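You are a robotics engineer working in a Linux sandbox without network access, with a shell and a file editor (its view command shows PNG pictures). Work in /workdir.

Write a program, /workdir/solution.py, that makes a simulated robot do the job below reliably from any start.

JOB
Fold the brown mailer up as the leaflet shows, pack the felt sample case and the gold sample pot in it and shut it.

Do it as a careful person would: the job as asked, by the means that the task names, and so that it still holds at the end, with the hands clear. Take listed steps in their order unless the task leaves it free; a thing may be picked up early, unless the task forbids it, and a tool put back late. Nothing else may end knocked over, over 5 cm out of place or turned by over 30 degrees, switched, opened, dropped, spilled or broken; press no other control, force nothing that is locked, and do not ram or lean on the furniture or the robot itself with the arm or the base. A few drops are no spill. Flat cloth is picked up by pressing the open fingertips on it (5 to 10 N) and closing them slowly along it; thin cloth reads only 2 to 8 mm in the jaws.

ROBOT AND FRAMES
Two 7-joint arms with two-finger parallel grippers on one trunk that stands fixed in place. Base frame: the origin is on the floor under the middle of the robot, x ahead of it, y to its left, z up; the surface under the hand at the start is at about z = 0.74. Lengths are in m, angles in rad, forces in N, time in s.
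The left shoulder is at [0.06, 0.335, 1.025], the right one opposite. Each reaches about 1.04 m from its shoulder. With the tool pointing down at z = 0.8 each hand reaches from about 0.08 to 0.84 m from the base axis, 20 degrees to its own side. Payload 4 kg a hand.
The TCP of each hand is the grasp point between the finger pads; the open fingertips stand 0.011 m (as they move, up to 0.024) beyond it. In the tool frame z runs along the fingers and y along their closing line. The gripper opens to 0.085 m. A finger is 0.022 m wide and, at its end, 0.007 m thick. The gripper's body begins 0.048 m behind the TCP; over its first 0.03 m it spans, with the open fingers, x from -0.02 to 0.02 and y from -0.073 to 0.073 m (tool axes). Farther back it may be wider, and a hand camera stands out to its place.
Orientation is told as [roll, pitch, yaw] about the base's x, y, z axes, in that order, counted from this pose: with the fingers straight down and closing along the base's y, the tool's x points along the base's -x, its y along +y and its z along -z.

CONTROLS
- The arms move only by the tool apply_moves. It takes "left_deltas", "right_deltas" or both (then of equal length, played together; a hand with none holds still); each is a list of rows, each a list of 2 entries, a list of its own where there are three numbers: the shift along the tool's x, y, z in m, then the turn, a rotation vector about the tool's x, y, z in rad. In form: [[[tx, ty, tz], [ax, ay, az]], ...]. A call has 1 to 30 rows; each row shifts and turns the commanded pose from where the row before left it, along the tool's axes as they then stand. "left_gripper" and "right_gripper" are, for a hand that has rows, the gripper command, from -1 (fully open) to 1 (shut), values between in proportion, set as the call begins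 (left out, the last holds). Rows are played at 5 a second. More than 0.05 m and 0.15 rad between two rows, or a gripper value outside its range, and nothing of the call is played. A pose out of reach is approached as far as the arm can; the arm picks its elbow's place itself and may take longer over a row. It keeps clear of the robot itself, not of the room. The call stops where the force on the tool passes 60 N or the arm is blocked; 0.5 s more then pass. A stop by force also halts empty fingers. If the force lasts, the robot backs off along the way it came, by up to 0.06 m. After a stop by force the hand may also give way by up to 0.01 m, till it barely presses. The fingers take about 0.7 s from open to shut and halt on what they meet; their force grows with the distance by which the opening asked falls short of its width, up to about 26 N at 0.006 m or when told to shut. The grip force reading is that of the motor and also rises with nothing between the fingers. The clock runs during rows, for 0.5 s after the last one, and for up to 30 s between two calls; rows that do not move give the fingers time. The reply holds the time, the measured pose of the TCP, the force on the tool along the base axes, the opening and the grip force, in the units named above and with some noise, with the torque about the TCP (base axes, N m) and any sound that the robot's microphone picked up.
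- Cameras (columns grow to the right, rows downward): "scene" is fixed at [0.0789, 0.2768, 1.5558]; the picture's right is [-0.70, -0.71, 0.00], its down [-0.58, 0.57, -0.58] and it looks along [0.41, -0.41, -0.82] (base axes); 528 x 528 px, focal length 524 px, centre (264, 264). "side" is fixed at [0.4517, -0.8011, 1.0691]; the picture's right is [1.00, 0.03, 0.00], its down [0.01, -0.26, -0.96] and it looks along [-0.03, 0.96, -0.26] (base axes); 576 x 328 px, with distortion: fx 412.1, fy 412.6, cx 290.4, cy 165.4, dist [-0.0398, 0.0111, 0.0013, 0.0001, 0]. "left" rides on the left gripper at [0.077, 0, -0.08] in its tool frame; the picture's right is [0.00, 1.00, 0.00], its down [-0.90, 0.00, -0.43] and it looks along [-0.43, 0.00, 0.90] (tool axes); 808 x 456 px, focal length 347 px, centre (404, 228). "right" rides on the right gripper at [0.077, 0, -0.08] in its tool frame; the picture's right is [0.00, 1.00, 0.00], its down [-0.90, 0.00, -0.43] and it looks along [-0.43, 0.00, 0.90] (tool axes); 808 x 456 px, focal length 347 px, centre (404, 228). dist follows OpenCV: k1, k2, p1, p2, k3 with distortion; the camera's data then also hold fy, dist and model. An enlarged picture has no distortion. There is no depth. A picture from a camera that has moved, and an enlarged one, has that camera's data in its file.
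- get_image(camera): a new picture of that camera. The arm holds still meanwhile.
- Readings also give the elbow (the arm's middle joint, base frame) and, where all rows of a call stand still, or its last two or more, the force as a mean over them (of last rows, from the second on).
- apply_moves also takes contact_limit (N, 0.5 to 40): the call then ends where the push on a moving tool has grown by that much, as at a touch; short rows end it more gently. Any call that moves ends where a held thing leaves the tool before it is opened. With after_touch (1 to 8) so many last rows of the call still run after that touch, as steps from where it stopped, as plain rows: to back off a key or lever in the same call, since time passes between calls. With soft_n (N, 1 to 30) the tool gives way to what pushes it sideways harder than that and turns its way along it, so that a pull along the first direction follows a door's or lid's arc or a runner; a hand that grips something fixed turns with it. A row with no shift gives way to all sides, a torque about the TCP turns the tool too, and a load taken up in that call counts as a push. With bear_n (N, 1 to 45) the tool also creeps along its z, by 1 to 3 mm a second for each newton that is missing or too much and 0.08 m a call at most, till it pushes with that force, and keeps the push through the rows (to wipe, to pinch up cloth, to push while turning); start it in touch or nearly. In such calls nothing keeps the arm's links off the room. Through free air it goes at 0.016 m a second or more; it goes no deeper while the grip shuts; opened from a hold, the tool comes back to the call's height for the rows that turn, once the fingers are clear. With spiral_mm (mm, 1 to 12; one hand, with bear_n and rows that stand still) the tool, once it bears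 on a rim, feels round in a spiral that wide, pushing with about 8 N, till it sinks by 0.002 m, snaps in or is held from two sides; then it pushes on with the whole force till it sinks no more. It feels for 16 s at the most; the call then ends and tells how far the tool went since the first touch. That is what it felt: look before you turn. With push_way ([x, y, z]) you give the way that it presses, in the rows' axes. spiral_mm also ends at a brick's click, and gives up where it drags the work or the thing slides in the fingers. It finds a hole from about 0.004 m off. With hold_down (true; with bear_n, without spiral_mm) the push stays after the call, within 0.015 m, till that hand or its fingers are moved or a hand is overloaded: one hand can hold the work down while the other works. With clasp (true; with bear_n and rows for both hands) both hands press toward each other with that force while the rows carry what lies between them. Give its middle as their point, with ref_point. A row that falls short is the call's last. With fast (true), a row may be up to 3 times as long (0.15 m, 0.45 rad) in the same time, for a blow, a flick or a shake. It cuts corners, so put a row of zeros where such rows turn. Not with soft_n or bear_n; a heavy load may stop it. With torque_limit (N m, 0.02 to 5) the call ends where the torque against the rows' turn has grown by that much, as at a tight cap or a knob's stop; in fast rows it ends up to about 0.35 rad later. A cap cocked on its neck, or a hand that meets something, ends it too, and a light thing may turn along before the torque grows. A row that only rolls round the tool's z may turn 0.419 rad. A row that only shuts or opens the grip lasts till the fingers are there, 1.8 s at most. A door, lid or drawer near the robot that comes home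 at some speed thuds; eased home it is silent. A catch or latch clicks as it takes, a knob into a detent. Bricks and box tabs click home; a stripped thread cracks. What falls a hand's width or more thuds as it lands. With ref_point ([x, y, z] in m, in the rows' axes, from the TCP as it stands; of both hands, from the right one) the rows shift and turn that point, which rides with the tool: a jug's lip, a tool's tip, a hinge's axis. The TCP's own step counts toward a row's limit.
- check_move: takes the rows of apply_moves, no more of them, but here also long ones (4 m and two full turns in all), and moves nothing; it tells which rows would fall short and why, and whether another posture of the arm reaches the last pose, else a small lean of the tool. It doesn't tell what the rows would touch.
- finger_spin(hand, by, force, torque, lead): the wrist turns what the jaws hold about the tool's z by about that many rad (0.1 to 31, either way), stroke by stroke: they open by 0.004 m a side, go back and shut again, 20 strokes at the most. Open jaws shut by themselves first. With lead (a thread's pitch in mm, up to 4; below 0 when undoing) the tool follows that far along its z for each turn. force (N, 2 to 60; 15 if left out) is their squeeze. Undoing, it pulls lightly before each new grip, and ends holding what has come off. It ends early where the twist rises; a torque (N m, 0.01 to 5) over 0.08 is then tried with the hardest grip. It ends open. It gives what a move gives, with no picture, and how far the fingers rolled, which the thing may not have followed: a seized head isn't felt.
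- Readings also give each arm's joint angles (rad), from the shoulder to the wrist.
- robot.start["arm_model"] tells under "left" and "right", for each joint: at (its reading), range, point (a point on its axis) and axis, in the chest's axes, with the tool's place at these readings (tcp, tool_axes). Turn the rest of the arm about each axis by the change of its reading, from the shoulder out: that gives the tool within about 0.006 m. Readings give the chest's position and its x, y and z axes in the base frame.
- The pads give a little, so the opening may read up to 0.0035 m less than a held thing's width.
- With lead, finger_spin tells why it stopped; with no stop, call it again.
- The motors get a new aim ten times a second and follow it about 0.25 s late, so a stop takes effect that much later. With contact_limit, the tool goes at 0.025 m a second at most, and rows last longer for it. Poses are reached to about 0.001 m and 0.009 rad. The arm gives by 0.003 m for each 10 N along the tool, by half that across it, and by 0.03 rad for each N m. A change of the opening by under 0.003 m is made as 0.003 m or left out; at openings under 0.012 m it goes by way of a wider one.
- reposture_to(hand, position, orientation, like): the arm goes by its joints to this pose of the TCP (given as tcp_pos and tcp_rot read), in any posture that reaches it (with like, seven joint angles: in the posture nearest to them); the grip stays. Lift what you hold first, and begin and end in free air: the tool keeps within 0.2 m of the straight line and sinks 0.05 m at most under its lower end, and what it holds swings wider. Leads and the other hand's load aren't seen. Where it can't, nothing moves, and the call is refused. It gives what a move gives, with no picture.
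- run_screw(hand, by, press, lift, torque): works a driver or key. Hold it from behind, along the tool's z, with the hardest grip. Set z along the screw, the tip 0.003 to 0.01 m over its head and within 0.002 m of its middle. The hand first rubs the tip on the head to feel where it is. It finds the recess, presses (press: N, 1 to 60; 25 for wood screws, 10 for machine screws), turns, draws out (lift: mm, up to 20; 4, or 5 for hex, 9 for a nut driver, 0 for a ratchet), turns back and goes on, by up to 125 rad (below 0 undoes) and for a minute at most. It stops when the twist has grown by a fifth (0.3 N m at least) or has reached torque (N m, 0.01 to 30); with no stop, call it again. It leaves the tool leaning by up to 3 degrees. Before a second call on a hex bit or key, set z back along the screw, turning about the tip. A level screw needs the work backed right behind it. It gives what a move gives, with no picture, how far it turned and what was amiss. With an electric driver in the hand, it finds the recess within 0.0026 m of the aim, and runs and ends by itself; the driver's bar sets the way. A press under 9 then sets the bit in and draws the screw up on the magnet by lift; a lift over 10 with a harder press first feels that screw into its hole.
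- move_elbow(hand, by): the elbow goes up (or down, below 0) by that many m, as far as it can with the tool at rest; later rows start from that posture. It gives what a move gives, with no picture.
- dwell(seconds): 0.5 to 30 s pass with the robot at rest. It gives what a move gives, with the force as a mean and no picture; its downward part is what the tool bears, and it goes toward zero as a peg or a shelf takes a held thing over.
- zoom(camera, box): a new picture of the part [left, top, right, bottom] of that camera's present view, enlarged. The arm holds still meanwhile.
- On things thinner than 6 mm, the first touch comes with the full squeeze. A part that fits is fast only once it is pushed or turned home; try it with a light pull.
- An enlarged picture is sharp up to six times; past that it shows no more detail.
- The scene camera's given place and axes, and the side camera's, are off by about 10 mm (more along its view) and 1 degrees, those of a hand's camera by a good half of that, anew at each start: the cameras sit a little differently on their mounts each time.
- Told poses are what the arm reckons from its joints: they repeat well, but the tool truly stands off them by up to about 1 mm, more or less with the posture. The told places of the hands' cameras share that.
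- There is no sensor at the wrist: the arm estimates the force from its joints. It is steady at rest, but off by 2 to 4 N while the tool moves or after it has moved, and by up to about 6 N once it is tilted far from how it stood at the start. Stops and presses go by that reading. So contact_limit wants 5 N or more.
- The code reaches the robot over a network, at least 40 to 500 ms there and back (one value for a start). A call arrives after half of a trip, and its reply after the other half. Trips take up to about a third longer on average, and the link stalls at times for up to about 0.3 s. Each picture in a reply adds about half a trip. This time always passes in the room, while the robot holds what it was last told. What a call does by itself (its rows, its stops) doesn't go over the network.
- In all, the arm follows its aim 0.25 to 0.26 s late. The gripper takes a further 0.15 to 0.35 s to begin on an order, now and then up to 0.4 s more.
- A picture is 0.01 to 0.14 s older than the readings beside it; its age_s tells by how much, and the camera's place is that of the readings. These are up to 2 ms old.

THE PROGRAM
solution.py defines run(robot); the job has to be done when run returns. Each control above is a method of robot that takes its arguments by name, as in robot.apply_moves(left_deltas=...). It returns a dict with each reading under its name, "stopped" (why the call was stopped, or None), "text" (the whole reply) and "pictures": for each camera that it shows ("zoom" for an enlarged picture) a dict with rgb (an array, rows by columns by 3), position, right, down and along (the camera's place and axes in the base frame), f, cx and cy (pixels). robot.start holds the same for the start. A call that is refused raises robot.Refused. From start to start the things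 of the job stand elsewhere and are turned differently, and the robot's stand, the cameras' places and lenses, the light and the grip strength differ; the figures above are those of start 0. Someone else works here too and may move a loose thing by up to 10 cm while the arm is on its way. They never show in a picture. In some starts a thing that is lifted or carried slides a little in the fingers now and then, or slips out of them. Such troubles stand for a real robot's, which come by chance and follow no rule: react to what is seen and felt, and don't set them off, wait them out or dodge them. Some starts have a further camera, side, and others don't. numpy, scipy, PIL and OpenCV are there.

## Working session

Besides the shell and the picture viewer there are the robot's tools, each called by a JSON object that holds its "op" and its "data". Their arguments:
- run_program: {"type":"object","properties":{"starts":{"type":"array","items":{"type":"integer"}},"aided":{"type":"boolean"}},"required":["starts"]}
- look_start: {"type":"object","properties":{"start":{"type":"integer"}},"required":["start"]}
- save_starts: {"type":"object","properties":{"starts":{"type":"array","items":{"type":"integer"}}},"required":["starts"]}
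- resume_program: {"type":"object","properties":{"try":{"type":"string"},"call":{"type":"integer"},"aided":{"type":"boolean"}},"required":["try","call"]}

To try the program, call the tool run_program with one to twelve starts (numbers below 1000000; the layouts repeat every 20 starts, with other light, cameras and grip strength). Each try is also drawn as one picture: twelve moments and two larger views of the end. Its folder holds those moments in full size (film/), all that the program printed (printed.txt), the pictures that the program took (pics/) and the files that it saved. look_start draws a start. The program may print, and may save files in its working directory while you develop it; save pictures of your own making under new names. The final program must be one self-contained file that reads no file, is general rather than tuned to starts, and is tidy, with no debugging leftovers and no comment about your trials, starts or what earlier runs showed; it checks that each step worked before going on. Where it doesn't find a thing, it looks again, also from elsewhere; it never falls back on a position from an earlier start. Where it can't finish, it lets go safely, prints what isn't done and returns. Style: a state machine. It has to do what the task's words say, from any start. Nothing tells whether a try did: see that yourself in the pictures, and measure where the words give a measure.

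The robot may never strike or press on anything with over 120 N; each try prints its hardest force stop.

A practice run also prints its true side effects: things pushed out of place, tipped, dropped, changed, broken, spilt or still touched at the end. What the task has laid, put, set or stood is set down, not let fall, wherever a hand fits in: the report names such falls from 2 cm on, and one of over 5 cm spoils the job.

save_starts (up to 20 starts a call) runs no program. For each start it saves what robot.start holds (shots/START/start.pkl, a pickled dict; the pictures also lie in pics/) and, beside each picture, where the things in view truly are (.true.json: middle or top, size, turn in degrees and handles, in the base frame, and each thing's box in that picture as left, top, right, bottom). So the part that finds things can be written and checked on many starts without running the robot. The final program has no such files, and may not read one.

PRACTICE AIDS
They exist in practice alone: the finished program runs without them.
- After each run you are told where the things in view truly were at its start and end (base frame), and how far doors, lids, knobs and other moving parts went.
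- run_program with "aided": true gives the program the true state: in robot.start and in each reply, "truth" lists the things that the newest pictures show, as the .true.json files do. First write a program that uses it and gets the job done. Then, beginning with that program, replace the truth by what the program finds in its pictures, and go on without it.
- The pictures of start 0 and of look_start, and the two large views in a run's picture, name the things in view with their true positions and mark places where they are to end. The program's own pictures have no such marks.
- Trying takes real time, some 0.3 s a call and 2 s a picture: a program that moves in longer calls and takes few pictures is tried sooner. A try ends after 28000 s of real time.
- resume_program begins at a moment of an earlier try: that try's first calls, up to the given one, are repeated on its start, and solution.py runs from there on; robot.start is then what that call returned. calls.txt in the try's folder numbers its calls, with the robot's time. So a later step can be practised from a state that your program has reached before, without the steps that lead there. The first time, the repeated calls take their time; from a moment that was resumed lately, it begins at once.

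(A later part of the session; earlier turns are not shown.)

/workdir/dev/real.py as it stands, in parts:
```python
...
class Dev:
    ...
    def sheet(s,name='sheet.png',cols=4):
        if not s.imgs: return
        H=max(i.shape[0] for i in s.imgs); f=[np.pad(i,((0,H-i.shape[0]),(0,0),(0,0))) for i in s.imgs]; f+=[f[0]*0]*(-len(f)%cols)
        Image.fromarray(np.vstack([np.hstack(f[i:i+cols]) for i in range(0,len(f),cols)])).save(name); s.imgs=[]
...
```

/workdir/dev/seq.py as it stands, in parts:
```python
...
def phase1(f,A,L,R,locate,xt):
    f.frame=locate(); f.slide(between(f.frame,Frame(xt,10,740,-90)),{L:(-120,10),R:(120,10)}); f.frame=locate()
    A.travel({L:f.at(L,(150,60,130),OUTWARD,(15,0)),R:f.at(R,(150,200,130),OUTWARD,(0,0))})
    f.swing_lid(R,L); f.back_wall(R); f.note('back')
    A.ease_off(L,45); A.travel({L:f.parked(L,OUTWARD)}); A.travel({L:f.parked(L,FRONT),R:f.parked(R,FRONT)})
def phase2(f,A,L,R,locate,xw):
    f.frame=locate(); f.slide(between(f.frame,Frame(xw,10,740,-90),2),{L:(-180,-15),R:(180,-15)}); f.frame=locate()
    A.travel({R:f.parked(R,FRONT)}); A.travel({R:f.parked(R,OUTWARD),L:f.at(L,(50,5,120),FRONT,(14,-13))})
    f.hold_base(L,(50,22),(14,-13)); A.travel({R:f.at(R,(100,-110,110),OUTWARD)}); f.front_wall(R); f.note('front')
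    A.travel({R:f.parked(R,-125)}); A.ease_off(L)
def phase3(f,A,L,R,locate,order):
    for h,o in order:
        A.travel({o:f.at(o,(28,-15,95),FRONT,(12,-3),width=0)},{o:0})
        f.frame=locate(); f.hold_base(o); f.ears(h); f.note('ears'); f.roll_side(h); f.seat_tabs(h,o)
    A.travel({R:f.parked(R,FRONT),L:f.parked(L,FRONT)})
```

```bash
cd /workdir; cat dev/fold.py; cat dev/seq.py; cat dev/real.py; cat dev/t1.py
```

```text
# ---------------------------------------------------------------- folding
# The mailer's frame: x along the front wall, y toward the lid, z up from the table (mm).

CARD = 2.8
HALF_X, HALF_Y, WALL, LID = 93.2, 56.5, 59.2, 109.3
FRONT, INWARD, BACK, OUTWARD = -90, -180, -270, -360      # where a hand's camera stands


class Flap:
    """A panel that lies flat beyond a crease: a point of the crease, the way out, its length."""

    def __init__(self, crease, outward, length=0.0):
        self.crease, self.outward, self.length = np.array(crease, float), np.array(outward, float), length

    def point(self, angle, radius, below=CARD / 2):
        """A point of its underside when it is raised by this angle."""
        out = radius * cos(angle) + below * sin(angle)
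        return np.array([*(self.crease + out * self.outward), CARD / 2 + radius * sin(angle) - below * cos(angle)])


class Folder:
    """The moves that fold the mailer."""

    def __init__(self, arms):
        self.arms = arms
        self.frame = None

    def note(self, tag):
        pass

    def at(self, hand, *where, **more):
        return hand.place(self.frame, *where, **more)

    def parked(self, hand, spin, lean=(10, 0)):
        return self.at(hand, (225, -10, 150), spin, lean, width=0)

    def hold(self, hand, spot, spin, lean, width, force=32):
        """Presses the blank on the table with the fingertips."""
        self.arms.travel({hand: [self.at(hand, (*spot, z), spin, lean, width=width) for z in (95, 16)]}, {hand: width})
        self.arms.touch(hand, 25)
        self.arms.bear(hand, force)

    def hold_base(self, hand, spot=(28, -10), lean=(12, -3)):
        self.hold(hand, spot, FRONT, lean, 0)

    def slide(self, frames, spots):
        """Both hands press a fingertip on the blank and take it along through these frames."""
        def pose(hand, frame, z):
            level = Frame(*frame.world((*spots[hand], 0)), -90)
            return hand.place(level, (0, 0, z), FRONT, (12, 0), width=0)
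        hands = self.arms.hands
        self.arms.travel({h: [pose(h, self.frame, z) for z in (110, 14)] for h in hands}, {h: 0 for h in hands})
        heights = {}
        for hand in hands:
            self.arms.touch(hand)
            heights[hand] = hand.pose[2] - pose(hand, self.frame, 0)[2]
        self.arms.move({h: pose(h, self.frame, heights[h] - 5) for h in hands}, step=5)
        self.arms.move({h: [pose(h, frame, heights[h] - 5) for frame in frames] for h in hands}, step=14)
        self.note("slid")
        self.arms.travel({h: [h.shifted(z=12), h.shifted(z=110)] for h in hands})

    def lift(self, hand, flap, spin, angle, width=OPEN, lean=4):
        """Presses a finger pad against the flap's edge and swings the edge off the table."""
        def pose(a, radius):
            return self.at(hand, flap.point(a, radius), spin, lean * flap.outward, (*(width / 2 * flap.outward), 0), width=width)
        start = pose(0, flap.length + 6)
        self.arms.travel({hand: [start + [0, 0, z, 0, 0, 0] for z in (95, 12)]}, {hand: width})
        self.arms.touch(hand)
        level = np.array([0, 0, hand.aim[2] - 0.5 - start[2], 0, 0, 0])
        arc = [pose(a, flap.length - 7.5) + level for a in (0, 4, 8, 14, *np.linspace(22, angle, 6))]
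        self.arms.move({hand: [start + level] + arc}, step=7)
        self.note("lifted")
        self.arms.move({hand: [pose(a, flap.length + 7) for a in (angle - 8, 45, 30)]}, step=20)

    def crease(self, hand, pose, start):
        """Pushes a wall nearly flat on the base, so that it springs back to upright."""
        self.arms.move({hand: [pose(a) for a in (*range(start, 151, 15), 163)]}, step=12)
        self.arms.press_to(hand, pose(163))
        self.note("creased")
        self.arms.move({hand: [pose(a) for a in (140, 115, 90, 70)]}, step=20)

    def swing_lid(self, hand, holder):
        self.hold(holder, (5, 80), OUTWARD, (20, 0), OPEN)
        self.lift(hand, Flap((20, HALF_Y + WALL + LID), (0, 1), 52.5), OUTWARD, 66)

        def fork(at):
            return self.at(hand, at, OUTWARD, (0, 12), (0, 30, 0), width=60)

        def grip(back, tip, pull=0):
            root = Flap((20, HALF_Y), (0, 1)).point(back, WALL + LID + pull, 0)
            return self.at(hand, root + [0, 22 * cos(back + tip), 22 * sin(back + tip)], OUTWARD,
                           (0, 90 - back - tip), width=CARD)
        self.arms.move({hand: [fork((20, 287, 45)), fork((20, 280, 6))]}, {hand: 60})
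        self.arms.move({hand: [fork((20, 264, 14)), fork((20, 254, 20))]}, step=8)
        self.arms.move({hand: grip(0, 78)}, {hand: 0}, step=5)
        self.note("pinched")
        self.arms.ease_off(holder, 45)
        self.arms.move({holder: self.at(holder, (180, 10, 40), OUTWARD, (25, 0), width=50)}, {holder: 50})
        self.hold(holder, (180, 10), OUTWARD, (25, 0), 50)
        self.arms.move({hand: [grip(b, 78 - 0.8 * b, min(b / 15, 3)) for b in range(10, 131, 10)]}, step=25)
        self.note("swung")
        self.arms.move({hand: [grip(b, 0.6 * (85 - b), 0) for b in (115, 100, 80, 64)]}, step=25)
        self.arms.move({}, {hand: 40})
        self.arms.move({hand: hand.drawn_back(60)})
        self.note("let go")

    def back_wall(self, hand):
        def pose(at, lean):
            return self.at(hand, at, BACK, (0, lean), (0, -11, 0), width=0)
        flap = Flap((-10, HALF_Y), (0, 1))
        self.arms.move({hand: [pose((60, 200, 260), 10), pose((0, 170, 100), 25), pose((-10, 135, 36), 30)]}, {hand: 0})
        self.note("behind")
        self.crease(hand, lambda a: pose(flap.point(a, 48), np.interp(a, (90, 150), (28, 10))), 60)
        self.arms.travel({hand: [pose((0, 130, 60), 25), pose((215, 125, 120), 10), self.parked(hand, BACK)]})

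    def front_wall(self, hand):
        def pose(at):
            return self.at(hand, at, OUTWARD, (10, -6), (0, 6.7, 0), width=0)
        flap = Flap((32, -HALF_Y), (0, -1), 58.6)
        self.lift(hand, flap, OUTWARD, 66, 44, 8)
        self.arms.move({hand: [pose((32, -132, 45)), pose((32, -128, 8))]}, {hand: 0})
        self.note("behind")
        self.arms.move({hand: pose((32, -108, 8))}, step=12)
        self.crease(hand, lambda a: pose(flap.point(a, 48)), 30)
        self.arms.travel({hand: [pose((32, -100, 95)), self.parked(hand, OUTWARD)]})

    def ears(self, hand):
        def pose(at, lean):
            return self.at(hand, at, np.interp(at[1], (-60, 0), (-125, -100)), lean, width=0)

        def around(way, angle, lean):
            return pose((90 + 38 * cos(angle), way * (HALF_Y - 38 * sin(angle)), 9), lean)
        self.arms.travel({hand: [pose((100, -125, 100), (15, 0)), pose((92, -112, 12), (15, 0))]}, {hand: 0})
        self.arms.move({hand: [around(-1, a, (np.interp(a, (0, 90), (15, 22)), -5)) for a in range(-60, 121, 15)]}, step=15)
        self.note("front ear")
        self.arms.move({hand: [pose((100, -8, 9), (25, -8)), pose((170, 0, 20), (40, 0)), pose((165, 105, 14), (48, 0)),
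                               pose((110, 122, 12), (48, 0))]})
        self.arms.move({hand: [around(1, a, (np.interp(a, (45, 105), (48, 42)), np.interp(a, (30, 90), (0, -12))))
                               for a in range(-60, 121, 15)]}, step=15)
        self.note("back ear")
        self.arms.move({hand: [pose((100, 8, 9), (42, -12)), pose((170, 0, 30), (25, -5))]})

    def roll_side(self, hand):
        def pose(x, z, lean, width=0):
            return self.at(hand, (x, -12, z), FRONT, (lean, -12), (-width / 2 - 6.7, 0, 0), width=width)
        self.lift(hand, Flap((159.1, -12), (1, 0), 57.2), FRONT, 70)
        self.arms.travel({hand: [pose(225, 40, 25), pose(218, 10, 25)]}, {hand: 0})
        self.arms.move({hand: [pose(190, 14, 25), pose(172, 45, 22), pose(145, 72, 18)]}, step=12)
        self.arms.move({}, {hand: 72})
        self.note("spread")
        self.arms.move({hand: [pose(90, 90, 18, 72), pose(64, 84, 20, 72), pose(54, 72, 22, 72)]}, step=12)
        self.note("over")
        for inner, outer in (((60, 70), (108, 48)), ((62, 68), (95, 50)), ((70, 54), (94.6, 42)),
                             ((77, 40), (94.6, 33)), ((81, 20), (94.6, 20))):
            self.astride(hand, inner, outer)
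            self.note("roll")

    def astride(self, hand, inner, outer):
        """Puts one fingertip inside the side wall and one outside it, each at its (x, z)."""
        gap = np.subtract(outer, inner)
        width, (x, z) = np.hypot(*gap), np.add(inner, outer) / 2
        lean = np.degrees(np.arctan2(-gap[1], gap[0]))
        y = np.interp(z, (20, 60), (-19, -14))
        self.arms.move({hand: self.at(hand, (x, y, z), FRONT, (lean, -14), width=width)}, {hand: width}, step=8)

    def seat_tabs(self, hand, helper):
        """One hand keeps the inner wall upright while the other presses the wall's top till the tabs click."""
        def press(x, z):
            return self.at(helper, (-x, 28, z), FRONT, (50, -14), (7, 0, -1), width=0)
        self.arms.ease_off(helper, 45)
        self.arms.travel({helper: [self.at(helper, (30, 0, 65), FRONT, (28, -10), width=0), press(10, 88), press(88, 78), press(88, 69)]})
        self.arms.clicks = 0
        for force in (22, 28, 34):
            self.arms.move({helper: helper.pushing(press(88, 63), [0, 0, -force])}, step=4)
            self.note("press")
            self.arms.move({hand: self.at(hand, (89.8, -19, 20), FRONT, (0, -14), width=9.6)}, {hand: 0})
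            self.arms.move({hand: [hand.aim] * 2})
            self.note("shut")
            self.astride(hand, (81.8, 20), (96.2, 20))
            self.note("open")
            if self.arms.clicks:
                break
        self.arms.move({helper: press(88, 72)}, step=6)
        self.arms.travel({helper: [press(60, 90), press(-20, 110), self.at(helper, (120, -15, 130), FRONT, (25, -8), width=0)]})
        self.arms.move({hand: self.at(hand, (89.8, -19, 20), FRONT, (0, -14), width=26)}, {hand: 26})
        self.arms.travel({hand: [hand.shifted(z=55), self.at(hand, (120, -20, 120), FRONT, (15, -8), width=0)]})
        self.note("free")

    def beside_lid(self, hand, x, y, z, width):
        """A hand that comes from the side, with its front finger's pad edge at (x, y) from the upright lid."""
        return self.at(hand, (x, HALF_Y + y, z), WING_SPIN, (WING_LEAN, 0), (0, -width / 2, 0), width=width)

    def pinch_lid(self, hand):
        self.arms.travel({hand: [self.beside_lid(hand, x, -35, 128, 70) for x in (170, 75)]}, {hand: 70})
        self.arms.move({hand: self.beside_lid(hand, 66, -1.4, 128, CARD)}, {hand: 0}, step=45)

    def fold_wing(self, hand):
        def pose(x, y, width=48):
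            return self.beside_lid(hand, x, y, 124, width)
        self.arms.travel({hand: [pose(175, 26), pose(112, 24)]}, {hand: 48})
        self.note("behind")
        self.arms.move({hand: [pose(114, 0), pose(106, -22), pose(86, -36), pose(66, -36), pose(52, -30)]}, step=10)
        self.note("swept")
        self.arms.move({hand: pose(50, -4, 5)}, {hand: 0}, step=45)
        self.arms.move({hand: [hand.aim] * 3})
        self.note("flat")

    def leave_wing(self, hand):
        def pose(x, y, width):
            return self.beside_lid(hand, x, y, 124, width)
        self.arms.move({hand: [pose(56, -30, 48), pose(80, -36, 48), pose(170, -30, 48)]}, {hand: 48}, step=15)
        self.note("left wing")

    def fold_tuck(self, hand):
        def pose(angle, radius=36):
            return self.beside_lid(hand, 55, 8 * cos(angle) - radius * sin(angle), 170 + radius * cos(angle) + 13 * sin(angle), 0)
        self.arms.travel({hand: [self.beside_lid(hand, x, 30, 205, 0) for x in (170, 55)]}, {hand: 0})
        self.note("behind")
        self.arms.move({hand: [pose(a) for a in range(0, 106, 15)]}, step=12)
        self.note("tuck")
        self.arms.move({hand: [pose(70, 42), pose(30, 45), self.beside_lid(hand, 170, 0, 215, 0)]}, step=25)
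        self.note("tuck rest")


WING_SPIN, WING_LEAN = -180, 72


def between(a,b,n=8): return [Frame(*(a.origin+(b.origin-a.origin)*t),a.yaw+(b.yaw-a.yaw)*t) for t in np.linspace(0,1,n+1)[1:]]
def phase1(f,A,L,R,locate,xt):
    f.frame=locate(); f.slide(between(f.frame,Frame(xt,10,740,-90)),{L:(-120,10),R:(120,10)}); f.frame=locate()
    A.travel({L:f.at(L,(150,60,130),OUTWARD,(15,0)),R:f.at(R,(150,200,130),OUTWARD,(0,0))})
    f.swing_lid(R,L); f.back_wall(R); f.note('back')
    A.ease_off(L,45); A.travel({L:f.parked(L,OUTWARD)}); A.travel({L:f.parked(L,FRONT),R:f.parked(R,FRONT)})
def phase2(f,A,L,R,locate,xw):
    f.frame=locate(); f.slide(between(f.frame,Frame(xw,10,740,-90),2),{L:(-180,-15),R:(180,-15)}); f.frame=locate()
    A.travel({R:f.parked(R,FRONT)}); A.travel({R:f.parked(R,OUTWARD),L:f.at(L,(50,5,120),FRONT,(14,-13))})
    f.hold_base(L,(50,22),(14,-13)); A.travel({R:f.at(R,(100,-110,110),OUTWARD)}); f.front_wall(R); f.note('front')
    A.travel({R:f.parked(R,-125)}); A.ease_off(L)
def phase3(f,A,L,R,locate,order):
    for h,o in order:
        A.travel({o:f.at(o,(28,-15,95),FRONT,(12,-3),width=0)},{o:0})
        f.frame=locate(); f.hold_base(o); f.ears(h); f.note('ears'); f.roll_side(h); f.seat_tabs(h,o)
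    A.travel({R:f.parked(R,FRONT),L:f.parked(L,FRONT)})


# ---- development helpers
from PIL import Image
from scipy.optimize import least_squares
SHORT={'front wall':'front','back wall':'back','lid':'lid','tuck flap':'tuck'}
for _s in('left','right'):
    for _k,_v in {'front ear':'fe','back ear':'be','lid wing':'wing','outer wall':'out','wall top':'top','inner wall':'in'}.items(): SHORT[_s+' '+_k]=_s[0]+_v
class Spy:
    def __init__(s,robot): s.r=robot; s.start=robot.start; s.Refused=robot.Refused; s.n=0
    def __getattr__(s,k):
        def call(**a):
            q=getattr(s.r,k)(**a); s.n+=1
            if k in('apply_moves','reposture_to','dwell'):
                for l in q['text'].split('\n'):
                    if l.strip() and not l.startswith(('time','left_','right_','chest','left joints','right joints')) and 'as much as was asked' not in l and 'stops so far' not in l: print('  #',s.n,l[:200])
            return q
        return call
class Dev:
    def __init__(s,robot):
        s.robot=Spy(robot); s.arms=Arms(s.robot); s.imgs=[]; s.yaw=None; s.at=np.array([430,0,800.]); s.cams=['side']; s.half=170
        s.campics={}
        for h in s.arms.hands:
            est=-180-h.side*np.degrees(2.44-s.arms.reply[h.name+'_joint angles'][6]); h.aim[3]+=360*round((est-h.aim[3])/360); h.pose[3]=h.aim[3]
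    def cam(s,name):
        if name not in s.campics: s.campics[name]=s.robot.get_image(camera=name)['pictures'][name]
        return s.campics[name]
    def pic(s,name,tag=''):
        if name in('left','right'): q=s.robot.get_image(camera=name); im=q['pictures'][name]['rgb']
        else:
            c=s.cam(name); d=s.at/1000-c['position']; z=d@c['along']; u=d@c['right']/z*c['f']+c['cx']; v=d@c['down']/z*c['f']+c['cy']; h=s.half/1000/z*c['f']; H,W=c['rgb'].shape[:2]
            q=s.robot.zoom(camera=name,box=[max(0,int(u-h*1.25)),max(0,int(v-h)),min(W-1,int(u+h*1.25)),min(H-1,int(v+h))]); im=q['pictures']['zoom']['rgb']
        im=cv2.resize(im,(420,int(420*im.shape[0]/im.shape[1])),interpolation=cv2.INTER_AREA); im=np.clip(im*(130/np.median(im)),0,255).astype('uint8')
        cv2.putText(im,tag,(4,16),0,0.55,(255,0,0),2); s.imgs.append(im)
        return {t['name'].replace('brown mailer ',''):t for t in q.get('truth',[])}
    def note(s,tag):
        T={}
        for c in s.cams: T.update(s.pic(c,tag))
        s.T=T; b=T.get('brown mailer',{})
        print(f'{tag:9s} #{s.robot.n} t{s.arms.reply["time"]:.0f}',b.get('centre'),b.get('yaw'),b.get('tilt'),' '.join(f'{SHORT[k]}{t["now"]:.0f}' for k,t in sorted(T.items()) if k in SHORT and abs(t['now'])>2),
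              *[f'{h.name[0].upper()}{h.force.round().astype(int).tolist()}w{h.opening:.0f}e{(h.pose-h.aim)[:3].round().astype(int).tolist()}'.replace(' ','') for h in s.arms.hands])
    def frame(s):
        T={}
        for c in('side','scene'):
            T.update({t['name'].replace('brown mailer ',''):t for t in s.robot.get_image(camera=c).get('truth',[])})
        b=T['brown mailer']; K={'front wall':(0,-56.5),'back wall':(0,56.5),'left outer wall':(-93.2,0),'right outer wall':(93.2,0)}
        for k,sg in(('left',-1),('right',1)):
            if abs(T.get(k+' outer wall',{}).get('now',9))<1: K[k+' wall top']=(sg*152.3,0); K[k+' inner wall']=(sg*159.1,0)
        def f(p):
            F=Frame(p[0],p[1],0,p[2]); e=[F.world([*v,0])[:2]-np.array(T[k]['pivot'][:2])*1000 for k,v in K.items() if k in T]
            return np.concatenate(e+[p[:2]-np.array(b['centre'][:2])*1000,[p[2]-b['yaw']]])
        p=least_squares(f,[b['centre'][0]*1000,b['centre'][1]*1000,b['yaw']]).x; print('frame',p.round(1)); s.at=np.array([p[0]+30,p[1],830]); s.T=T
        return Frame(p[0],p[1],740,p[2])
    def sheet(s,name='sheet.png',cols=4):
        if not s.imgs: return
        H=max(i.shape[0] for i in s.imgs); f=[np.pad(i,((0,H-i.shape[0]),(0,0),(0,0))) for i in s.imgs]; f+=[f[0]*0]*(-len(f)%cols)
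        Image.fromarray(np.vstack([np.hstack(f[i:i+cols]) for i in range(0,len(f),cols)])).save(name); s.imgs=[]
def run(robot):
    d=Dev(robot); f=Folder(d.arms); f.note=d.note
    try: trial(d,f,d.arms,*d.arms.hands)
    except Trouble as e: print('TROUBLE',e); d.note('trouble')
    finally: d.sheet()
def trial(d,f,A,L,R):
    f.frame=d.frame(); d.at=f.frame.world((70,0,60)); d.half=90; R.width=0
    seat(f,A,L,R)
```

```bash
cd /workdir; cat dev/lsim.py; cat dev/lrun.py dev/l1.py dev/l2.py dev/l3.py dev/ik.py
```

```text
"""Local stand-in: hinged blank + two floating hands, same calls as the real robot."""
import numpy as np, mujoco, cv2, pickle
from scipy.spatial import ConvexHull
from scipy.spatial.transform import Rotation as Rot
from PIL import Image
from ik import Arm
R0=np.diag([-1.,1,-1]); T=2.8; ZT=0.74
def mx(p): return [(-x,y) for x,y in p]
def my(p): return [(x,-y) for x,y in p]
def rect(x0,x1,y0,y1): return [(x0,y0),(x1,y0),(x1,y1),(x0,y1)]
EAR=[(90,59.5),(138,59.5),(141.5,62.5),(141.5,96.3),(117.5,110.6),(90,112.8)]
WING=[(82.1,118),(88,118),(100,123),(117,139),(133,163),(133,200),(82.1,218.5)]
TUCK=[(-80,225),(80,225),(80,258),(74,272),(60,277.5),(-60,277.5),(-74,272),(-80,258)]
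# name: parent, pivot, axis, outline, crease length
P={'front':('base',(0,-56.5),(-1,0),rect(-90,90,-115.1,-56.5),180),
   'back':('base',(0,56.5),(1,0),rect(-90,90,56.5,115.7),180),
   'lid':('back',(0,115.7),(1,0),rect(-83.5,83.5,115.7,225),167),
   'tuck':('lid',(0,225),(1,0),TUCK,160)}
for s,f,k in(('r',lambda p:p,1),('l',mx,-1)):
    P[s+'fe']=('front',(90*k,0),(0,-k),f(my(EAR)),54); P[s+'be']=('back',(90*k,0),(0,-k),f(EAR),54)
    P[s+'wing']=('lid',(82.1*k,0),(0,-k),f(WING),100)
    P[s+'out']=('base',(93.2*k,0),(0,-k),f(rect(93.2,152.3,-57.3,57.3)),113)
    P[s+'top']=(s+'out',(152.3*k,0),(0,-k),f(rect(152.3,159.1,-53,53)),106)
    P[s+'in']=(s+'top',(159.1*k,0),(0,-k),f([(159.1,-53),(216.3,-52),(216.3,52),(159.1,53)]),106)
NAMES=list(P)
def v(a): return ' '.join(f'{x/1000:.6f}' for x in np.ravel(a))
def build(mu):
    meshes=[]; 
    def mesh(pts):
        meshes.append(f'<mesh name="m{len(meshes)}" vertex="{v(pts)}"/>'); return f'm{len(meshes)-1}'
    def slab(o): return mesh([(x,y,z) for x,y in o for z in(-T/2,T/2)])
    def body(n):
        par,pv,ax,o,L=P[n]; k=mu['k']*L/1000*{'top':mu.get('ktop',2.0),'in':mu.get('kin',0.5)}.get(n[1:],1)
        return (f'<body name="{n}"><joint name="{n}" pos="{v([*pv,0])}" axis="{ax[0]} {ax[1]} 0" stiffness="{k}" damping="{k*0.03}" frictionloss="{k*0.03}" armature="2e-5" range="-178 178" solreffriction="0.004 1" solimpfriction="0.99 0.999 0.001"/>'
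                f'<geom class="card" type="mesh" mesh="{slab(o)}"/>'+''.join(body(c) for c in P if P[c][0]==n)+'</body>')
    box=f'<body name="base" pos="0.45 0 0.7414"><joint type="free" name="base" armature="0"/><geom class="card" type="mesh" mesh="{slab(rect(-93.2,93.2,-56.5,56.5))}"/>'+''.join(body(c) for c in P if P[c][0]=='base')+'</body>'
    def prism(yz,hx,k=1): return mesh([(x,k*y,z) for y,z in yz for x in(-hx,hx)])
    def cyl(r,z0,z1): return mesh([(r*np.cos(a),r*np.sin(a),z) for a in np.arange(12)*np.pi/6 for z in(z0,z1)])
    def cub(x0,x1,y,z0,z1): return mesh([(x,yy,z) for x in(x0,x1) for yy in(-y,y) for z in(z0,z1)])
    hands='';eq='';act=''
    for i,h in enumerate(('left','right')):
        ct=2<<i; g=lambda m,nm,cl='hand': f'<geom name="{h}_{nm}" class="{cl}" type="mesh" mesh="{m}" contype="{ct}" conaffinity="{7-ct}"/>'
        cam=mesh([(82+a*.9*12+c*-.43*12,b*12,-101+a*.43*12+c*.9*12) for a in(-1,1) for b in(-1,1) for c in(-1,1)])
        s=f'<body name="{h}" pos="0.4 {0.3-0.6*i} 1.1" gravcomp="1"><freejoint name="{h}"/><inertial pos="0 0 0" mass="3" diaginertia=".03 .03 .03"/><site name="{h}"/>'
        s+=g(prism([(-20,-50),(20,-50),(42,-82),(37,-101),(-37,-101),(-42,-82)],15),'palm')+g(cyl(38.5,-101,-310),'body')+g(cub(-55,-32,14,-123,-84),'block')+g(cam,'cam')+g(cub(37,79,45,-171,-135),'bump')
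        s+=g(mesh([(x,y,z+d) for x,z in((37,-122),(74,-107)) for y in(-6,6) for d in(-5,5)]),'strut')
        for j,k in enumerate((1,-1)):
            J=lambda nm,y,z: f'<joint name="{h}{nm}{j}" pos="{v([0,k*y,z])}" axis="{k} 0 0" armature="0.002" damping="0.02"/><inertial pos="0 0 0" mass=".02" diaginertia="1e-5 1e-5 1e-5"/>'
            s+=f'<body gravcomp="1">{J("k",13.2,-77.5)}'+g(prism([(8,-73),(17,-83),(55,-37),(46,-29)],17,k),f'knuckle{j}')
            s+=f'<body gravcomp="1">{J("f",50.2,-33.5)}'+g(cub(0,0,0,0,0) if 0 else mesh([(x,k*y,z) for x in(-11,11) for y in(42.7,49.4) for z in(-26.5,11)]),f'pad{j}','pad')
            s+=g(prism([(48,-30),(55.7,-30),(55.7,0),(54,4.5),(48,4.5)],7.5,k),f'back{j}')+g(prism([(44,-36),(55.7,-26),(70,-34),(72,-44),(62,-46),(46,-40)],11,k),f'foll{j}')+'</body></body>'
            s+=f'<body gravcomp="1">{J("d",30.6,-83.5)}'+g(prism([(56,-93),(68,-94),(75,-38),(63,-36)],13.5,k),f'coup{j}')+'</body>'
            sr='solref="0.004 1" solimp="0.99 0.999 0.001"'
            eq+=f'<joint joint1="{h}f{j}" joint2="{h}k{j}" polycoef="0 -1 0 0 0" {sr}/><joint joint1="{h}d{j}" joint2="{h}k{j}" {sr}/>'
        eq+=f'<joint joint1="{h}k0" joint2="{h}k1" {sr}/>'
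        hands+=s+f'</body><body name="{h}m" mocap="true"><site name="{h}m"/></body>'
        act+=f'<position name="{h}g" joint="{h}k0" kp="55" kv="0.6" forcerange="-2.9 2.9"/>'
    items=f'<body name="case" pos="0.5 0.4 0.7485"><freejoint name="case"/><geom name="case" type="box" size=".029 .021 .0085" mass="0.03" conaffinity="7"/></body><body name="pot" pos="0.5 -0.4 0.7485"><freejoint name="pot"/><geom name="pot" type="cylinder" size=".022 .0085" mass="0.03" conaffinity="7"/></body>'
    return f'''<mujoco><option timestep="0.001" integrator="implicitfast" cone="elliptic" impratio="10"/>
<default><geom solref="0.003 1" solimp="0.97 0.995 0.0005" friction="{mu['table']} 0.002 0.0001"/>
<default class="card"><geom density="190" friction="{mu['card']} 0.002 0.0001" conaffinity="7"/></default>
<default class="hand"><geom priority="1" friction="{mu['hand']} 0.002 0.0001"/></default><default class="pad"><geom priority="2" friction="{mu['pad']} 0.002 0.0001"/></default></default>
<asset>{''.join(meshes)}</asset><worldbody><geom name="table" type="plane" pos="0 0 0.74" size="2 2 1" conaffinity="7"/>{box}{hands}{items}</worldbody><equality>{eq}</equality><actuator>{act}</actuator></mujoco>'''
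def qof(w): return np.arctan2(37,44)-np.arcsin((37-(85.4-w)/2)/57.49)
def wof(q): return 85.4-2*(37-57.49*np.sin(np.arctan2(37,44)-q))
class Refused(Exception): pass
class Local:
    Refused=Refused
    def __init__(s,pose=(0.45,0,-90),**mu):
        s.mu=dict(dict(k=0.86,card=0.4,table=0.5,hand=0.4,pad=1.0),**mu)
        s.m=m=mujoco.MjModel.from_xml_string(build(s.mu)); s.d=d=mujoco.MjData(m)
        s.qa=np.array([m.joint(n).qposadr[0] for n in NAMES]); s.acc=np.zeros(len(NAMES))
        a=np.radians(pose[2]); d.qpos[:7]=[pose[0],pose[1],0.7414,np.cos(a/2),0,0,np.sin(a/2)]
        s.cmd={'left':(np.array([0.45,0.3,1.05]),R0),'right':(np.array([0.45,-0.3,1.05]),R0)}
        s.aim=dict(s.cmd); s.grip={'left':85.4,'right':85.4}; s.gw=dict(s.grip); s.gd={'left':0,'right':0}
        for h,(p,R) in s.cmd.items():
            a=m.joint(h).qposadr[0]; d.qpos[a:a+7]=[*p,*Rot.from_matrix(R).as_quat(scalar_first=True)]
        s.arm={h:Arm(h) for h in s.cmd}; s.kin={}; s.F={h:np.zeros(3) for h in s.cmd}; s.log={}; s.frames=[]; s.latched={'l':False,'r':False}; s.trace=[]
        s.bid={h:m.body(h).id for h in s.cmd}; s.dof={h:m.joint(h).dofadr[0] for h in s.cmd}
        for h in s.cmd: m.dof_damping[s.dof[h]:s.dof[h]+6]=[220,220,220,2.5,2.5,2.5]
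        mujoco.mj_forward(m,d); s.start=s.reply(None); s.every=0; s.next=0
        s.gname=[m.geom(i).name or m.body(m.geom_bodyid[i]).name for i in range(m.ngeom)]
    def state(s): return pickle.dumps((s.d,s.m.qpos_spring.copy(),s.acc,s.cmd,s.aim,s.grip,s.gw,s.latched,s.arm))
    def restore(s,b):
        d,q,s.acc,s.cmd,s.aim,s.grip,s.gw,s.latched,s.arm=pickle.loads(b); mujoco.mj_copyData(s.d,s.m,d); s.m.qpos_spring[:]=q; s.start=s.reply(None)
    def pose(s,h): return s.d.xpos[s.bid[h]].copy(),s.d.xmat[s.bid[h]].reshape(3,3).copy()
    def tick(s):
        m,d=s.m,s.d
        for i,h in enumerate(s.cmd):
            p,R=s.pose(h); q,Q=s.aim[h]
            s.F[h]=F=R@((R.T@(q-p))*[1700,1700,2300]); E=Q@R.T
            d.xfrc_applied[s.bid[h]]=[*F,*(33*0.5*np.array([E[2,1]-E[1,2],E[0,2]-E[2,0],E[1,0]-E[0,1]]))]
            if s.gd[h]>0: s.gd[h]-=0.005
            else: s.gw[h]+=np.clip(s.grip[h]-s.gw[h],-0.6,0.6)
            d.ctrl[i]=qof(s.gw[h])
        mujoco.mj_step(m,d,5)
        q=d.qpos[s.qa]; s.acc=np.maximum(s.acc,abs(q)); y=np.maximum(0.227,0.13+0.425*s.acc)
        m.qpos_spring[s.qa]=np.clip(m.qpos_spring[s.qa],q-y,q+y)
        a=s.angles()
        for k in 'lr':
            if not s.latched[k] and a[k+'out']>84 and a[k+'top']>80 and abs(a[k+'out']+a[k+'top']+a[k+'in']-270)<2.5:
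                s.latched[k]=True; s.heard='heard: click, click'
                for n in('out','top','in'): m.jnt_stiffness[m.joint(k+n).id]=3; m.dof_damping[m.joint(k+n).dofadr[0]]=0.03
            if s.latched[k]:
                for n in('out','top','in'): m.qpos_spring[m.joint(k+n).qposadr[0]]=np.pi/2
        if int(d.time*200)%10==0:
            f=np.zeros(6)
            for i in range(d.ncon):
                a,b=sorted((s.gname[d.contact.geom[i][0]],s.gname[d.contact.geom[i][1]]),key=lambda n:not n.startswith(('left','right')))
                if a.startswith(('left_','right_')):
                    mujoco.mj_contactForce(m,d,i,f); s.log[a+':'+b]=max(s.log.get(a+':'+b,0),f[0])
        if s.every and d.time>=s.next: s.snap(); s.next=d.time+s.every
    def put(s,**ang):
        for n,a in ang.items():
            i=NAMES.index(n); s.d.qpos[s.qa[i]]=s.m.qpos_spring[s.qa[i]]=np.radians(a); s.acc[i]=np.radians(abs(a)/0.575+13) if a else 0
    def angles(s): return dict(zip(NAMES,np.degrees(s.d.qpos[s.qa])))
    def boxpose(s):
        R=s.d.xmat[1].reshape(3,3); return s.d.xpos[1].copy(),np.degrees(np.arctan2(R[1,0],R[0,0])),np.degrees(np.arccos(min(1,R[2,2])))
    def reply(s,stop):
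        r={'stopped':stop,'text':getattr(s,'heard',''),'time':round(s.d.time,2)}; s.heard=''
        for h in s.cmd:
            p,R=s.pose(h); r[h+'_tcp_pos']=p.round(4).tolist(); r[h+'_tcp_rot']=Rot.from_matrix(R@R0).as_euler('xyz').round(3).tolist()
            r[h+'_ft_force']=(-s.F[h]).round(1).tolist(); r[h+'_gripper_width']=round(wof(s.d.joint(h+'k0').qpos[0])/1000,4)
        return r
    def dwell(s,seconds):
        for _ in range(int(seconds*200)): s.tick()
        return s.reply(None)
    def apply_moves(s,left_deltas=None,right_deltas=None,left_gripper=None,right_gripper=None,contact_limit=None,bear_n=None,hold_down=None,push_way=None):
        rows={h:r for h,r in(('left',left_deltas),('right',right_deltas)) if r}
        for h,g in(('left',left_gripper),('right',right_gripper)):
            if g is not None and h in rows: s.grip[h]=85.4*(1-g)/2-(4 if g>0.99 else 0); s.gd[h]=0.15
        F0={h:s.F[h].copy() for h in rows}; stop=None
        for i in range(len(next(iter(rows.values())))):
            a={}
            for h,r in rows.items():
                t,w=np.array(r[i][0]),np.array(r[i][1])
                if np.linalg.norm(t)>0.05 or np.linalg.norm(w)>0.15: raise Refused('row too long')
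                p,R=s.cmd[h]; a[h]=(p,R@t,R,Rot.from_rotvec(w/40).as_matrix()); s.cmd[h]=(p+R@t,R@Rot.from_rotvec(w).as_matrix())
            for h in rows:
                A=s.arm[h]; e=A.follow(*s.cmd[h]); H=h[0].upper()
                for k,val,bad in(('miss',e*1000,2),('reach',np.linalg.norm(A.P[5]-A.P[1])*1000,715),('q6',abs(np.degrees(A.q[5])),110),('q7',abs(np.degrees(A.q[6])),168),('near',300-A.P[5][0]*1000,100),('min',300-np.linalg.norm(A.P[5]-A.P[1])*1000,45)):
                    if val>bad:
                        if k=='miss' and val>s.kin.get(H+k,0): s.missq=np.degrees(A.q).round()
                        s.kin[H+k]=max(s.kin.get(H+k,0),val)
            n=40 if not contact_limit else int(max(40,max(np.linalg.norm(x[1]) for x in a.values())/0.025*200))
            for k in range(1,n+1):
                for h,(p,t,R,dR) in a.items():
                    s.aim[h]=(p+t*k/n,s.aim[h][1]@dR if k<=40 else s.aim[h][1])
                s.tick()
                for h in rows:
                    Fc=s.F[h]-220*s.d.qvel[s.dof[h]:s.dof[h]+3]
                    if (contact_limit and k>10 and np.linalg.norm(Fc-F0[h])>contact_limit) or (np.linalg.norm(Fc)>60 and np.linalg.norm(s.d.qvel[s.dof[h]:s.dof[h]+3])<0.03): stop='contact' if contact_limit else 'force passed its limit'
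                if stop: break
            if stop:
                for h in rows: s.cmd[h]=s.pose(h)
            s.aim=dict(s.cmd)
            if stop: break
        if bear_n:
            for _ in range(300):
                for h in rows:
                    p,R=s.cmd[h]; u=R@np.array(push_way or [0,0,1.]); s.cmd[h]=s.aim[h]=(p+u*np.clip((bear_n-s.F[h]@u)*0.002,-.02,.02)*0.005,R)
                s.tick()
        s.dwell(0.5); return s.reply(stop)
    def draw(s,az,el,size=(420,340),scale=1100,at=(0,20,70)):
        m,d=s.m,s.d; W,H=size; c,yaw,_=s.boxpose(); B=Rot.from_euler('z',getattr(s,'vyaw',yaw),degrees=True).as_matrix()
        az,el=np.radians([az,el]); fw=B@np.array([-np.sin(az)*np.cos(el),np.cos(az)*np.cos(el),-np.sin(el)]); rt=B@np.array([np.cos(az),np.sin(az),0]); dn=np.cross(fw,rt)
        V=np.stack([rt,dn,fw]); o=np.array([c[0],c[1],ZT])+B@np.array(at)/1000
        img=np.full((H,W,3),235,np.uint8); zb=np.full((H,W),9.,'f')
        if not hasattr(s,'hull'):
            s.hull={}
            for g in range(1,m.ngeom):
                if m.geom_type[g]==7: k=m.geom_dataid[g]; p=m.mesh_vert[m.mesh_vertadr[k]:m.mesh_vertadr[k]+m.mesh_vertnum[k]].astype(float)
                elif m.geom_type[g]==6: p=np.array([(x,y,z) for x in(-1,1) for y in(-1,1) for z in(-1,1)])*m.geom_size[g]
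                else: p=np.array([(.022*np.cos(a),.022*np.sin(a),z) for a in np.arange(12)*np.pi/6 for z in(-.0085,.0085)])
                h=ConvexHull(p); F={}
                for f,e in zip(h.simplices,h.equations): F.setdefault(tuple(e[:3].round(2)+0),set()).update(f)
                s.hull[g]=(p,[(np.array(n),list(i)) for n,i in F.items()])
        X,Y=np.meshgrid(np.arange(W,dtype='f'),np.arange(H,dtype='f'))
        for g,(p,faces) in s.hull.items():
            R=V@d.geom_xmat[g].reshape(3,3); q=p@R.T+V@(d.geom_xpos[g]-o); nm=s.gname[g]
            col=np.array((120,150,230) if nm.startswith('left') else (120,210,130) if nm.startswith('right') else (230,60,60) if nm in('pot','case') else (225,170,110))*(1.15 if 'pad' in nm else 1)
            uv=q[:,:2]*scale+[W/2,H/2]
            for n,i in faces:
                n=R@n
                if n[2]>-0.02: continue
                poly=cv2.convexHull((uv[i]*16).astype('i')); x,y,w,h=cv2.boundingRect(poly//16); x0,y0,x1,y1=max(x,0),max(y,0),min(x+w+1,W),min(y+h+1,H)
                if x1<=x0 or y1<=y0: continue
                k=np.zeros((y1-y0,x1-x0),np.uint8); pp=poly-np.array([x0*16,y0*16],'i'); cv2.fillConvexPoly(k,pp,2,8,4); cv2.polylines(k,[pp],True,1,1,8,4)
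                z=np.clip(q[i[0],2]-(n[0]*(X[y0:y1,x0:x1]-uv[i[0],0])+n[1]*(Y[y0:y1,x0:x1]-uv[i[0],1]))/scale/n[2],q[i,2].min(),q[i,2].max())
                ok=(k>0)&(z<zb[y0:y1,x0:x1]+1e-4); zb[y0:y1,x0:x1][ok]=z[ok]
                img[y0:y1,x0:x1][ok]=np.clip(col*(0.55-0.45*n[2])*np.where(k[ok]==1,0.45,1)[:,None],0,255)
        return img
    views=[(35,30)]; kw={}
    def snap(s,tag=''):
        for az,el in s.views:
            im=s.draw(az,el,**s.kw); cv2.putText(im,f'{s.d.time:.1f} {tag}',(4,14),0,0.45,(0,0,0)); s.frames.append(im)
    def sheet(s,name='t.png',cols=4):
        f=s.frames+[s.frames[0]*0]*(-len(s.frames)%cols)
        Image.fromarray(np.vstack([np.hstack(f[i:i+cols]) for i in range(0,len(f),cols)])).save(name); s.frames=[]
if __name__=='__main__':
    import time
    r=Local(); t=time.time(); r.apply_moves(right_deltas=[[[0,0.03,0.025],[0,0,0]]]*8,right_gripper=1,left_deltas=[[[0,-0.02,0.025],[0,0,0.1]]]*8); print(time.time()-t,r.d.time,r.reply(None),r.m.body_subtreemass[1])
    r.views=[(35,30),(0,0),(90,0),(0,89)]; r.snap(); r.sheet()
import sys,os,pickle,time; sys.path.insert(0,'dev')
from lsim import *
from motion import *
def setup(load=None,pose=(0.37,0,-90),**mu):
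    r=Local(pose,**mu); 
    if load: b,aims=pickle.load(open(f'/tmp/{load}.pk','rb')); r.restore(b)
    A=Arms(r)
    if load:
        for h,(a,w) in zip(A.hands,aims): h.aim=a; h.width=w
    return r,A
def save(r,A,name): pickle.dump((r.state(),[(h.aim,h.width) for h in A.hands]),open(f'/tmp/{name}.pk','wb'))
def frame(r):
    c,yaw,_=r.boxpose(); return Frame(c[0]*1000,c[1]*1000,740,yaw)
def rep(r,tag,snap=True):
    c,yaw,t=r.boxpose()
    print(f'{tag:10s} t{r.d.time:.0f} box',(c*1000).round().astype(int),round(yaw,1),round(t,1),' '.join(f'{k}{a:.0f}' for k,a in r.angles().items() if abs(a)>2),'|',' '.join(f"{k.replace('right_','R').replace('left_','L')}={f:.0f}" for k,f in r.log.items() if f>0.2),*[f'!{k}={v:.0f}' for k,v in r.kin.items()],r.missq if any('miss' in k for k in r.kin) else ''); r.log={}; r.kin={}
    if snap: r.snap(tag)
exec(open('dev/fold.py').read())
def folder(r,A):
    f=Folder(A); f.frame=frame(r); f.note=lambda t: rep(r,t); return f
exec(open('dev/seq.py').read())
from lrun import *
import sys
r,A=setup(pose=(0.42,0,-100)); L,R=A.hands; f=folder(r,A)
r.views=[(60,25)]; r.kw=dict(scale=800,at=(0,60,110)); loc=lambda:frame(r)
try:
    phase1(f,A,L,R,loc,float(sys.argv[1])); phase2(f,A,L,R,loc,float(sys.argv[2])); save(r,A,'walls')
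finally: r.sheet(cols=5)
from lrun import *
import sys
r,A=setup(pose=(float(sys.argv[1]),float(sys.argv[2]),float(sys.argv[3]))); L,R=A.hands; f=folder(r,A)
r.put(front=86,back=85,tuck=15,rfe=-40,lfe=-40,rbe=-38,lbe=-38)
r.views=[(15,20)]; r.kw=dict(scale=1100,at=(0,0,90))
A.move({R:f.park(R,-125),L:f.park(L,-90)})
try:
  for h,o in((R,L),(L,R)):
    A.move({o:f.at(o,(32,-15,120),-90,(10,-3))},{o:0})
    f.frame=frame(r); f.hold_base(o); f.ears(h); f.note('ears'); f.roll_side(h); f.seat_tabs(h,o)
  A.move({R:f.park(R,-90),L:f.park(L,-90)}); save(r,A,'sides')
finally: r.sheet(cols=6)
from lrun import *
exec(open('dev/seat.py').read())
r,A=setup(pose=(0.438,-0.023,-99)); L,R=A.hands; f=folder(r,A)
r.put(front=84,back=84,tuck=15,rfe=88,lfe=-40,rbe=88,lbe=-29,rout=89,rtop=62,rin=116)
r.views=[(10,15)]; r.kw=dict(scale=1500,at=(60,0,80))
A.move({R:f.at(R,(89.8,0,100),-90,(0,-10)),L:f.at(L,(200,-20,150),-90,(20,0))},{R:20})
A.move({L:f.at(L,(62,-20,150),-90,(20,-8))},{L:0})
f.hold_base(L)
try: seat(f,A,L,R)
finally: r.sheet()
import numpy as np,pickle
from scipy.spatial.transform import Rotation as Rot
AM=pickle.load(open('/workdir/shots/0/start.pkl','rb'))['arm_model']
def rod(a,t):
    K=np.array([[0,-a[2],a[1]],[a[2],0,-a[0]],[-a[1],a[0],0]]); return np.eye(3)+np.sin(t)*K+(1-np.cos(t))*K@K
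class Arm:
    def __init__(s,h):
        m=AM[h]; s.at=np.array(m['at']); s.q=s.at.copy(); s.rng=np.array(m['range']); s.pt=np.array(m['point'])+[0,0,1.025]; s.ax=np.array(m['axis']); s.ax/=np.linalg.norm(s.ax,axis=1)[:,None]
        s.tcp=np.array(m['tcp'])+[0,0,1.025]; s.R=Rot.from_matrix(np.array(m['tool_axes'])).as_matrix()
    def fk(s,q):
        R=np.eye(3);t=np.zeros(3);P=[];A=[]
        for i in range(7):
            P.append(R@s.pt[i]+t);A.append(R@s.ax[i]); r=rod(s.ax[i],q[i]-s.at[i]); t=t+R@(s.pt[i]-r@s.pt[i]); R=R@r
        return R@s.tcp+t,R@s.R,np.array(P),np.array(A)
    def follow(s,p,R,n=8):
        for k in range(n):
            c,C,P,A=s.fk(s.q); J=np.vstack([np.cross(A,c-P).T,0.3*A.T]); e=np.r_[p-c,0.3*Rot.from_matrix(R@C.T).as_rotvec()]
            lo,hi=s.q-s.rng[:,0],s.rng[:,1]-s.q
            g=np.maximum(0.4-lo,0)-np.maximum(0.4-hi,0); g[3]=0; g[2]+=0.03*(np.sign(s.at[2])*1.0-s.q[2])
            W=np.ones(7)
            for _ in range(2):
                Jw=J*W; Ji=Jw.T@np.linalg.inv(Jw@Jw.T+1e-4*np.eye(6)); dq=W*(Ji@e+(np.eye(7)-Ji@Jw)@g*0.5*(k<n-3))
                W[(s.q+dq<s.rng[:,0])|(s.q+dq>s.rng[:,1])]=0
            s.q=np.clip(s.q+np.clip(dq,-.2,.2),*s.rng.T)
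        c,C,P,A=s.fk(s.q); s.P=P
        return np.linalg.norm(p-c)+0.3*Rot.from_matrix(R@C.T).magnitude()
```

```bash
cd /workdir; cat > dev/t1.py <<'E'
def trial(d,f,A,L,R):
    d.half=200
    phase1(f,A,L,R,d.frame,340); d.sheet('s1.png')
    d.half=130
    phase2(f,A,L,R,d.frame,460); d.sheet('s2.png')
    phase3(f,A,L,R,d.frame,((R,L),(L,R)))
E
cat dev/motion.py dev/fold.py dev/seq.py dev/real.py dev/t1.py > solution.py; cat shots/14/pics/*scene.true.json | python -c "
import json,sys
for t in json.load(sys.stdin)['things']: print({k:v for k,v in t.items() if k!='box'})" | cut -c1-260
```

```text
{'name': 'brown mailer', 'centre': [0.466, -0.018, 0.741], 'size': [0.186, 0.113, 0.003], 'yaw': -97.0, 'tilt': 0, 'foot_top_z': [0.74, 0.743]}
{'name': 'felt sample case', 'centre': [0.491, 0.345, 0.748], 'size': [0.058, 0.042, 0.017], 'yaw': 49.0, 'tilt': 0, 'foot_top_z': [0.74, 0.757]}
{'name': 'brown mailer inside', 'top': [0.47, -0.018, 0.743], 'size': [0.142, 0.086], 'yaw': -97.0}
{'name': 'gold sample pot', 'centre': [0.426, -0.306, 0.748], 'size': [0.044, 0.044, 0.017], 'yaw': 153.0, 'tilt': 0, 'foot_top_z': [0.74, 0.757]}
{'name': 'brown mailer left inner wall', 'centre': [0.488, 0.169, 0.741], 'handles': [[0.491, 0.19, 0.741]], 'moves': 'turns', 'axis': [0.99, -0.12, 0.0], 'pivot': [0.485, 0.14, 0.741], 'now': 0.0, 'shut_open': [90.0, 0.0]}
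{'name': 'brown mailer left wall top', 'centre': [0.484, 0.137, 0.741], 'moves': 'turns', 'axis': [0.99, -0.12, 0.0], 'pivot': [0.484, 0.134, 0.741], 'now': 0.0, 'shut_open': [90.0, 0.0]}
{'name': 'brown mailer left outer wall', 'centre': [0.481, 0.105, 0.741], 'moves': 'turns', 'axis': [0.99, -0.12, 0.0], 'pivot': [0.477, 0.075, 0.741], 'now': -0.0, 'shut_open': [90.0, 0.0]}
{'name': 'brown mailer left back ear', 'centre': [0.564, 0.087, 0.741], 'handles': [[0.562, 0.107, 0.741]], 'moves': 'turns', 'axis': [0.99, -0.12, 0.0], 'pivot': [0.563, 0.062, 0.741], 'now': 0.0, 'shut_open': [90.0, 0.0]}
{'name': 'brown mailer left front ear', 'centre': [0.396, 0.106, 0.741], 'handles': [[0.402, 0.125, 0.741]], 'moves': 'turns', 'axis': [0.99, -0.12, 0.0], 'pivot': [0.391, 0.082, 0.741], 'now': -0.0, 'shut_open': [90.0, 0.0]}
{'name': 'brown mailer left lid wing', 'centre': [0.649, 0.066, 0.741], 'handles': [[0.662, 0.084, 0.741]], 'moves': 'turns', 'axis': [0.99, -0.12, 0.0], 'pivot': [0.644, 0.044, 0.741], 'now': 0.0, 'shut_open': [90.0, 0.0]}
{'name': 'brown mailer right inner wall', 'centre': [0.445, -0.205, 0.741], 'handles': [[0.442, -0.226, 0.741]], 'moves': 'turns', 'axis': [-0.99, 0.12, 0.0], 'pivot': [0.448, -0.176, 0.741], 'now': 0.0, 'shut_open': [90.0, 0.0]}
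{'name': 'brown mailer right wall top', 'centre': [0.448, -0.172, 0.741], 'moves': 'turns', 'axis': [-0.99, 0.12, 0.0], 'pivot': [0.449, -0.169, 0.741], 'now': 0.0, 'shut_open': [90.0, 0.0]}
{'name': 'brown mailer back wall', 'centre': [0.552, -0.028, 0.741], 'moves': 'turns', 'axis': [-0.12, -0.99, 0.0], 'pivot': [0.523, -0.024, 0.741], 'now': -0.0, 'shut_open': [90.0, 0.0]}
{'name': 'brown mailer right outer wall', 'centre': [0.452, -0.14, 0.741], 'moves': 'turns', 'axis': [-0.99, 0.12, 0.0], 'pivot': [0.456, -0.11, 0.741], 'now': -0.0, 'shut_open': [90.0, 0.0]}
{'name': 'brown mailer right back ear', 'centre': [0.537, -0.141, 0.741], 'handles': [[0.531, -0.16, 0.741]], 'moves': 'turns', 'axis': [-0.99, 0.12, 0.0], 'pivot': [0.542, -0.117, 0.741], 'now': 0.0, 'shut_open': [90.0, 0.0]}
{'name': 'brown mailer front wall', 'centre': [0.381, -0.008, 0.741], 'moves': 'turns', 'axis': [0.12, 0.99, 0.0], 'pivot': [0.41, -0.011, 0.741], 'now': 0.0, 'shut_open': [90.0, 0.0]}
```

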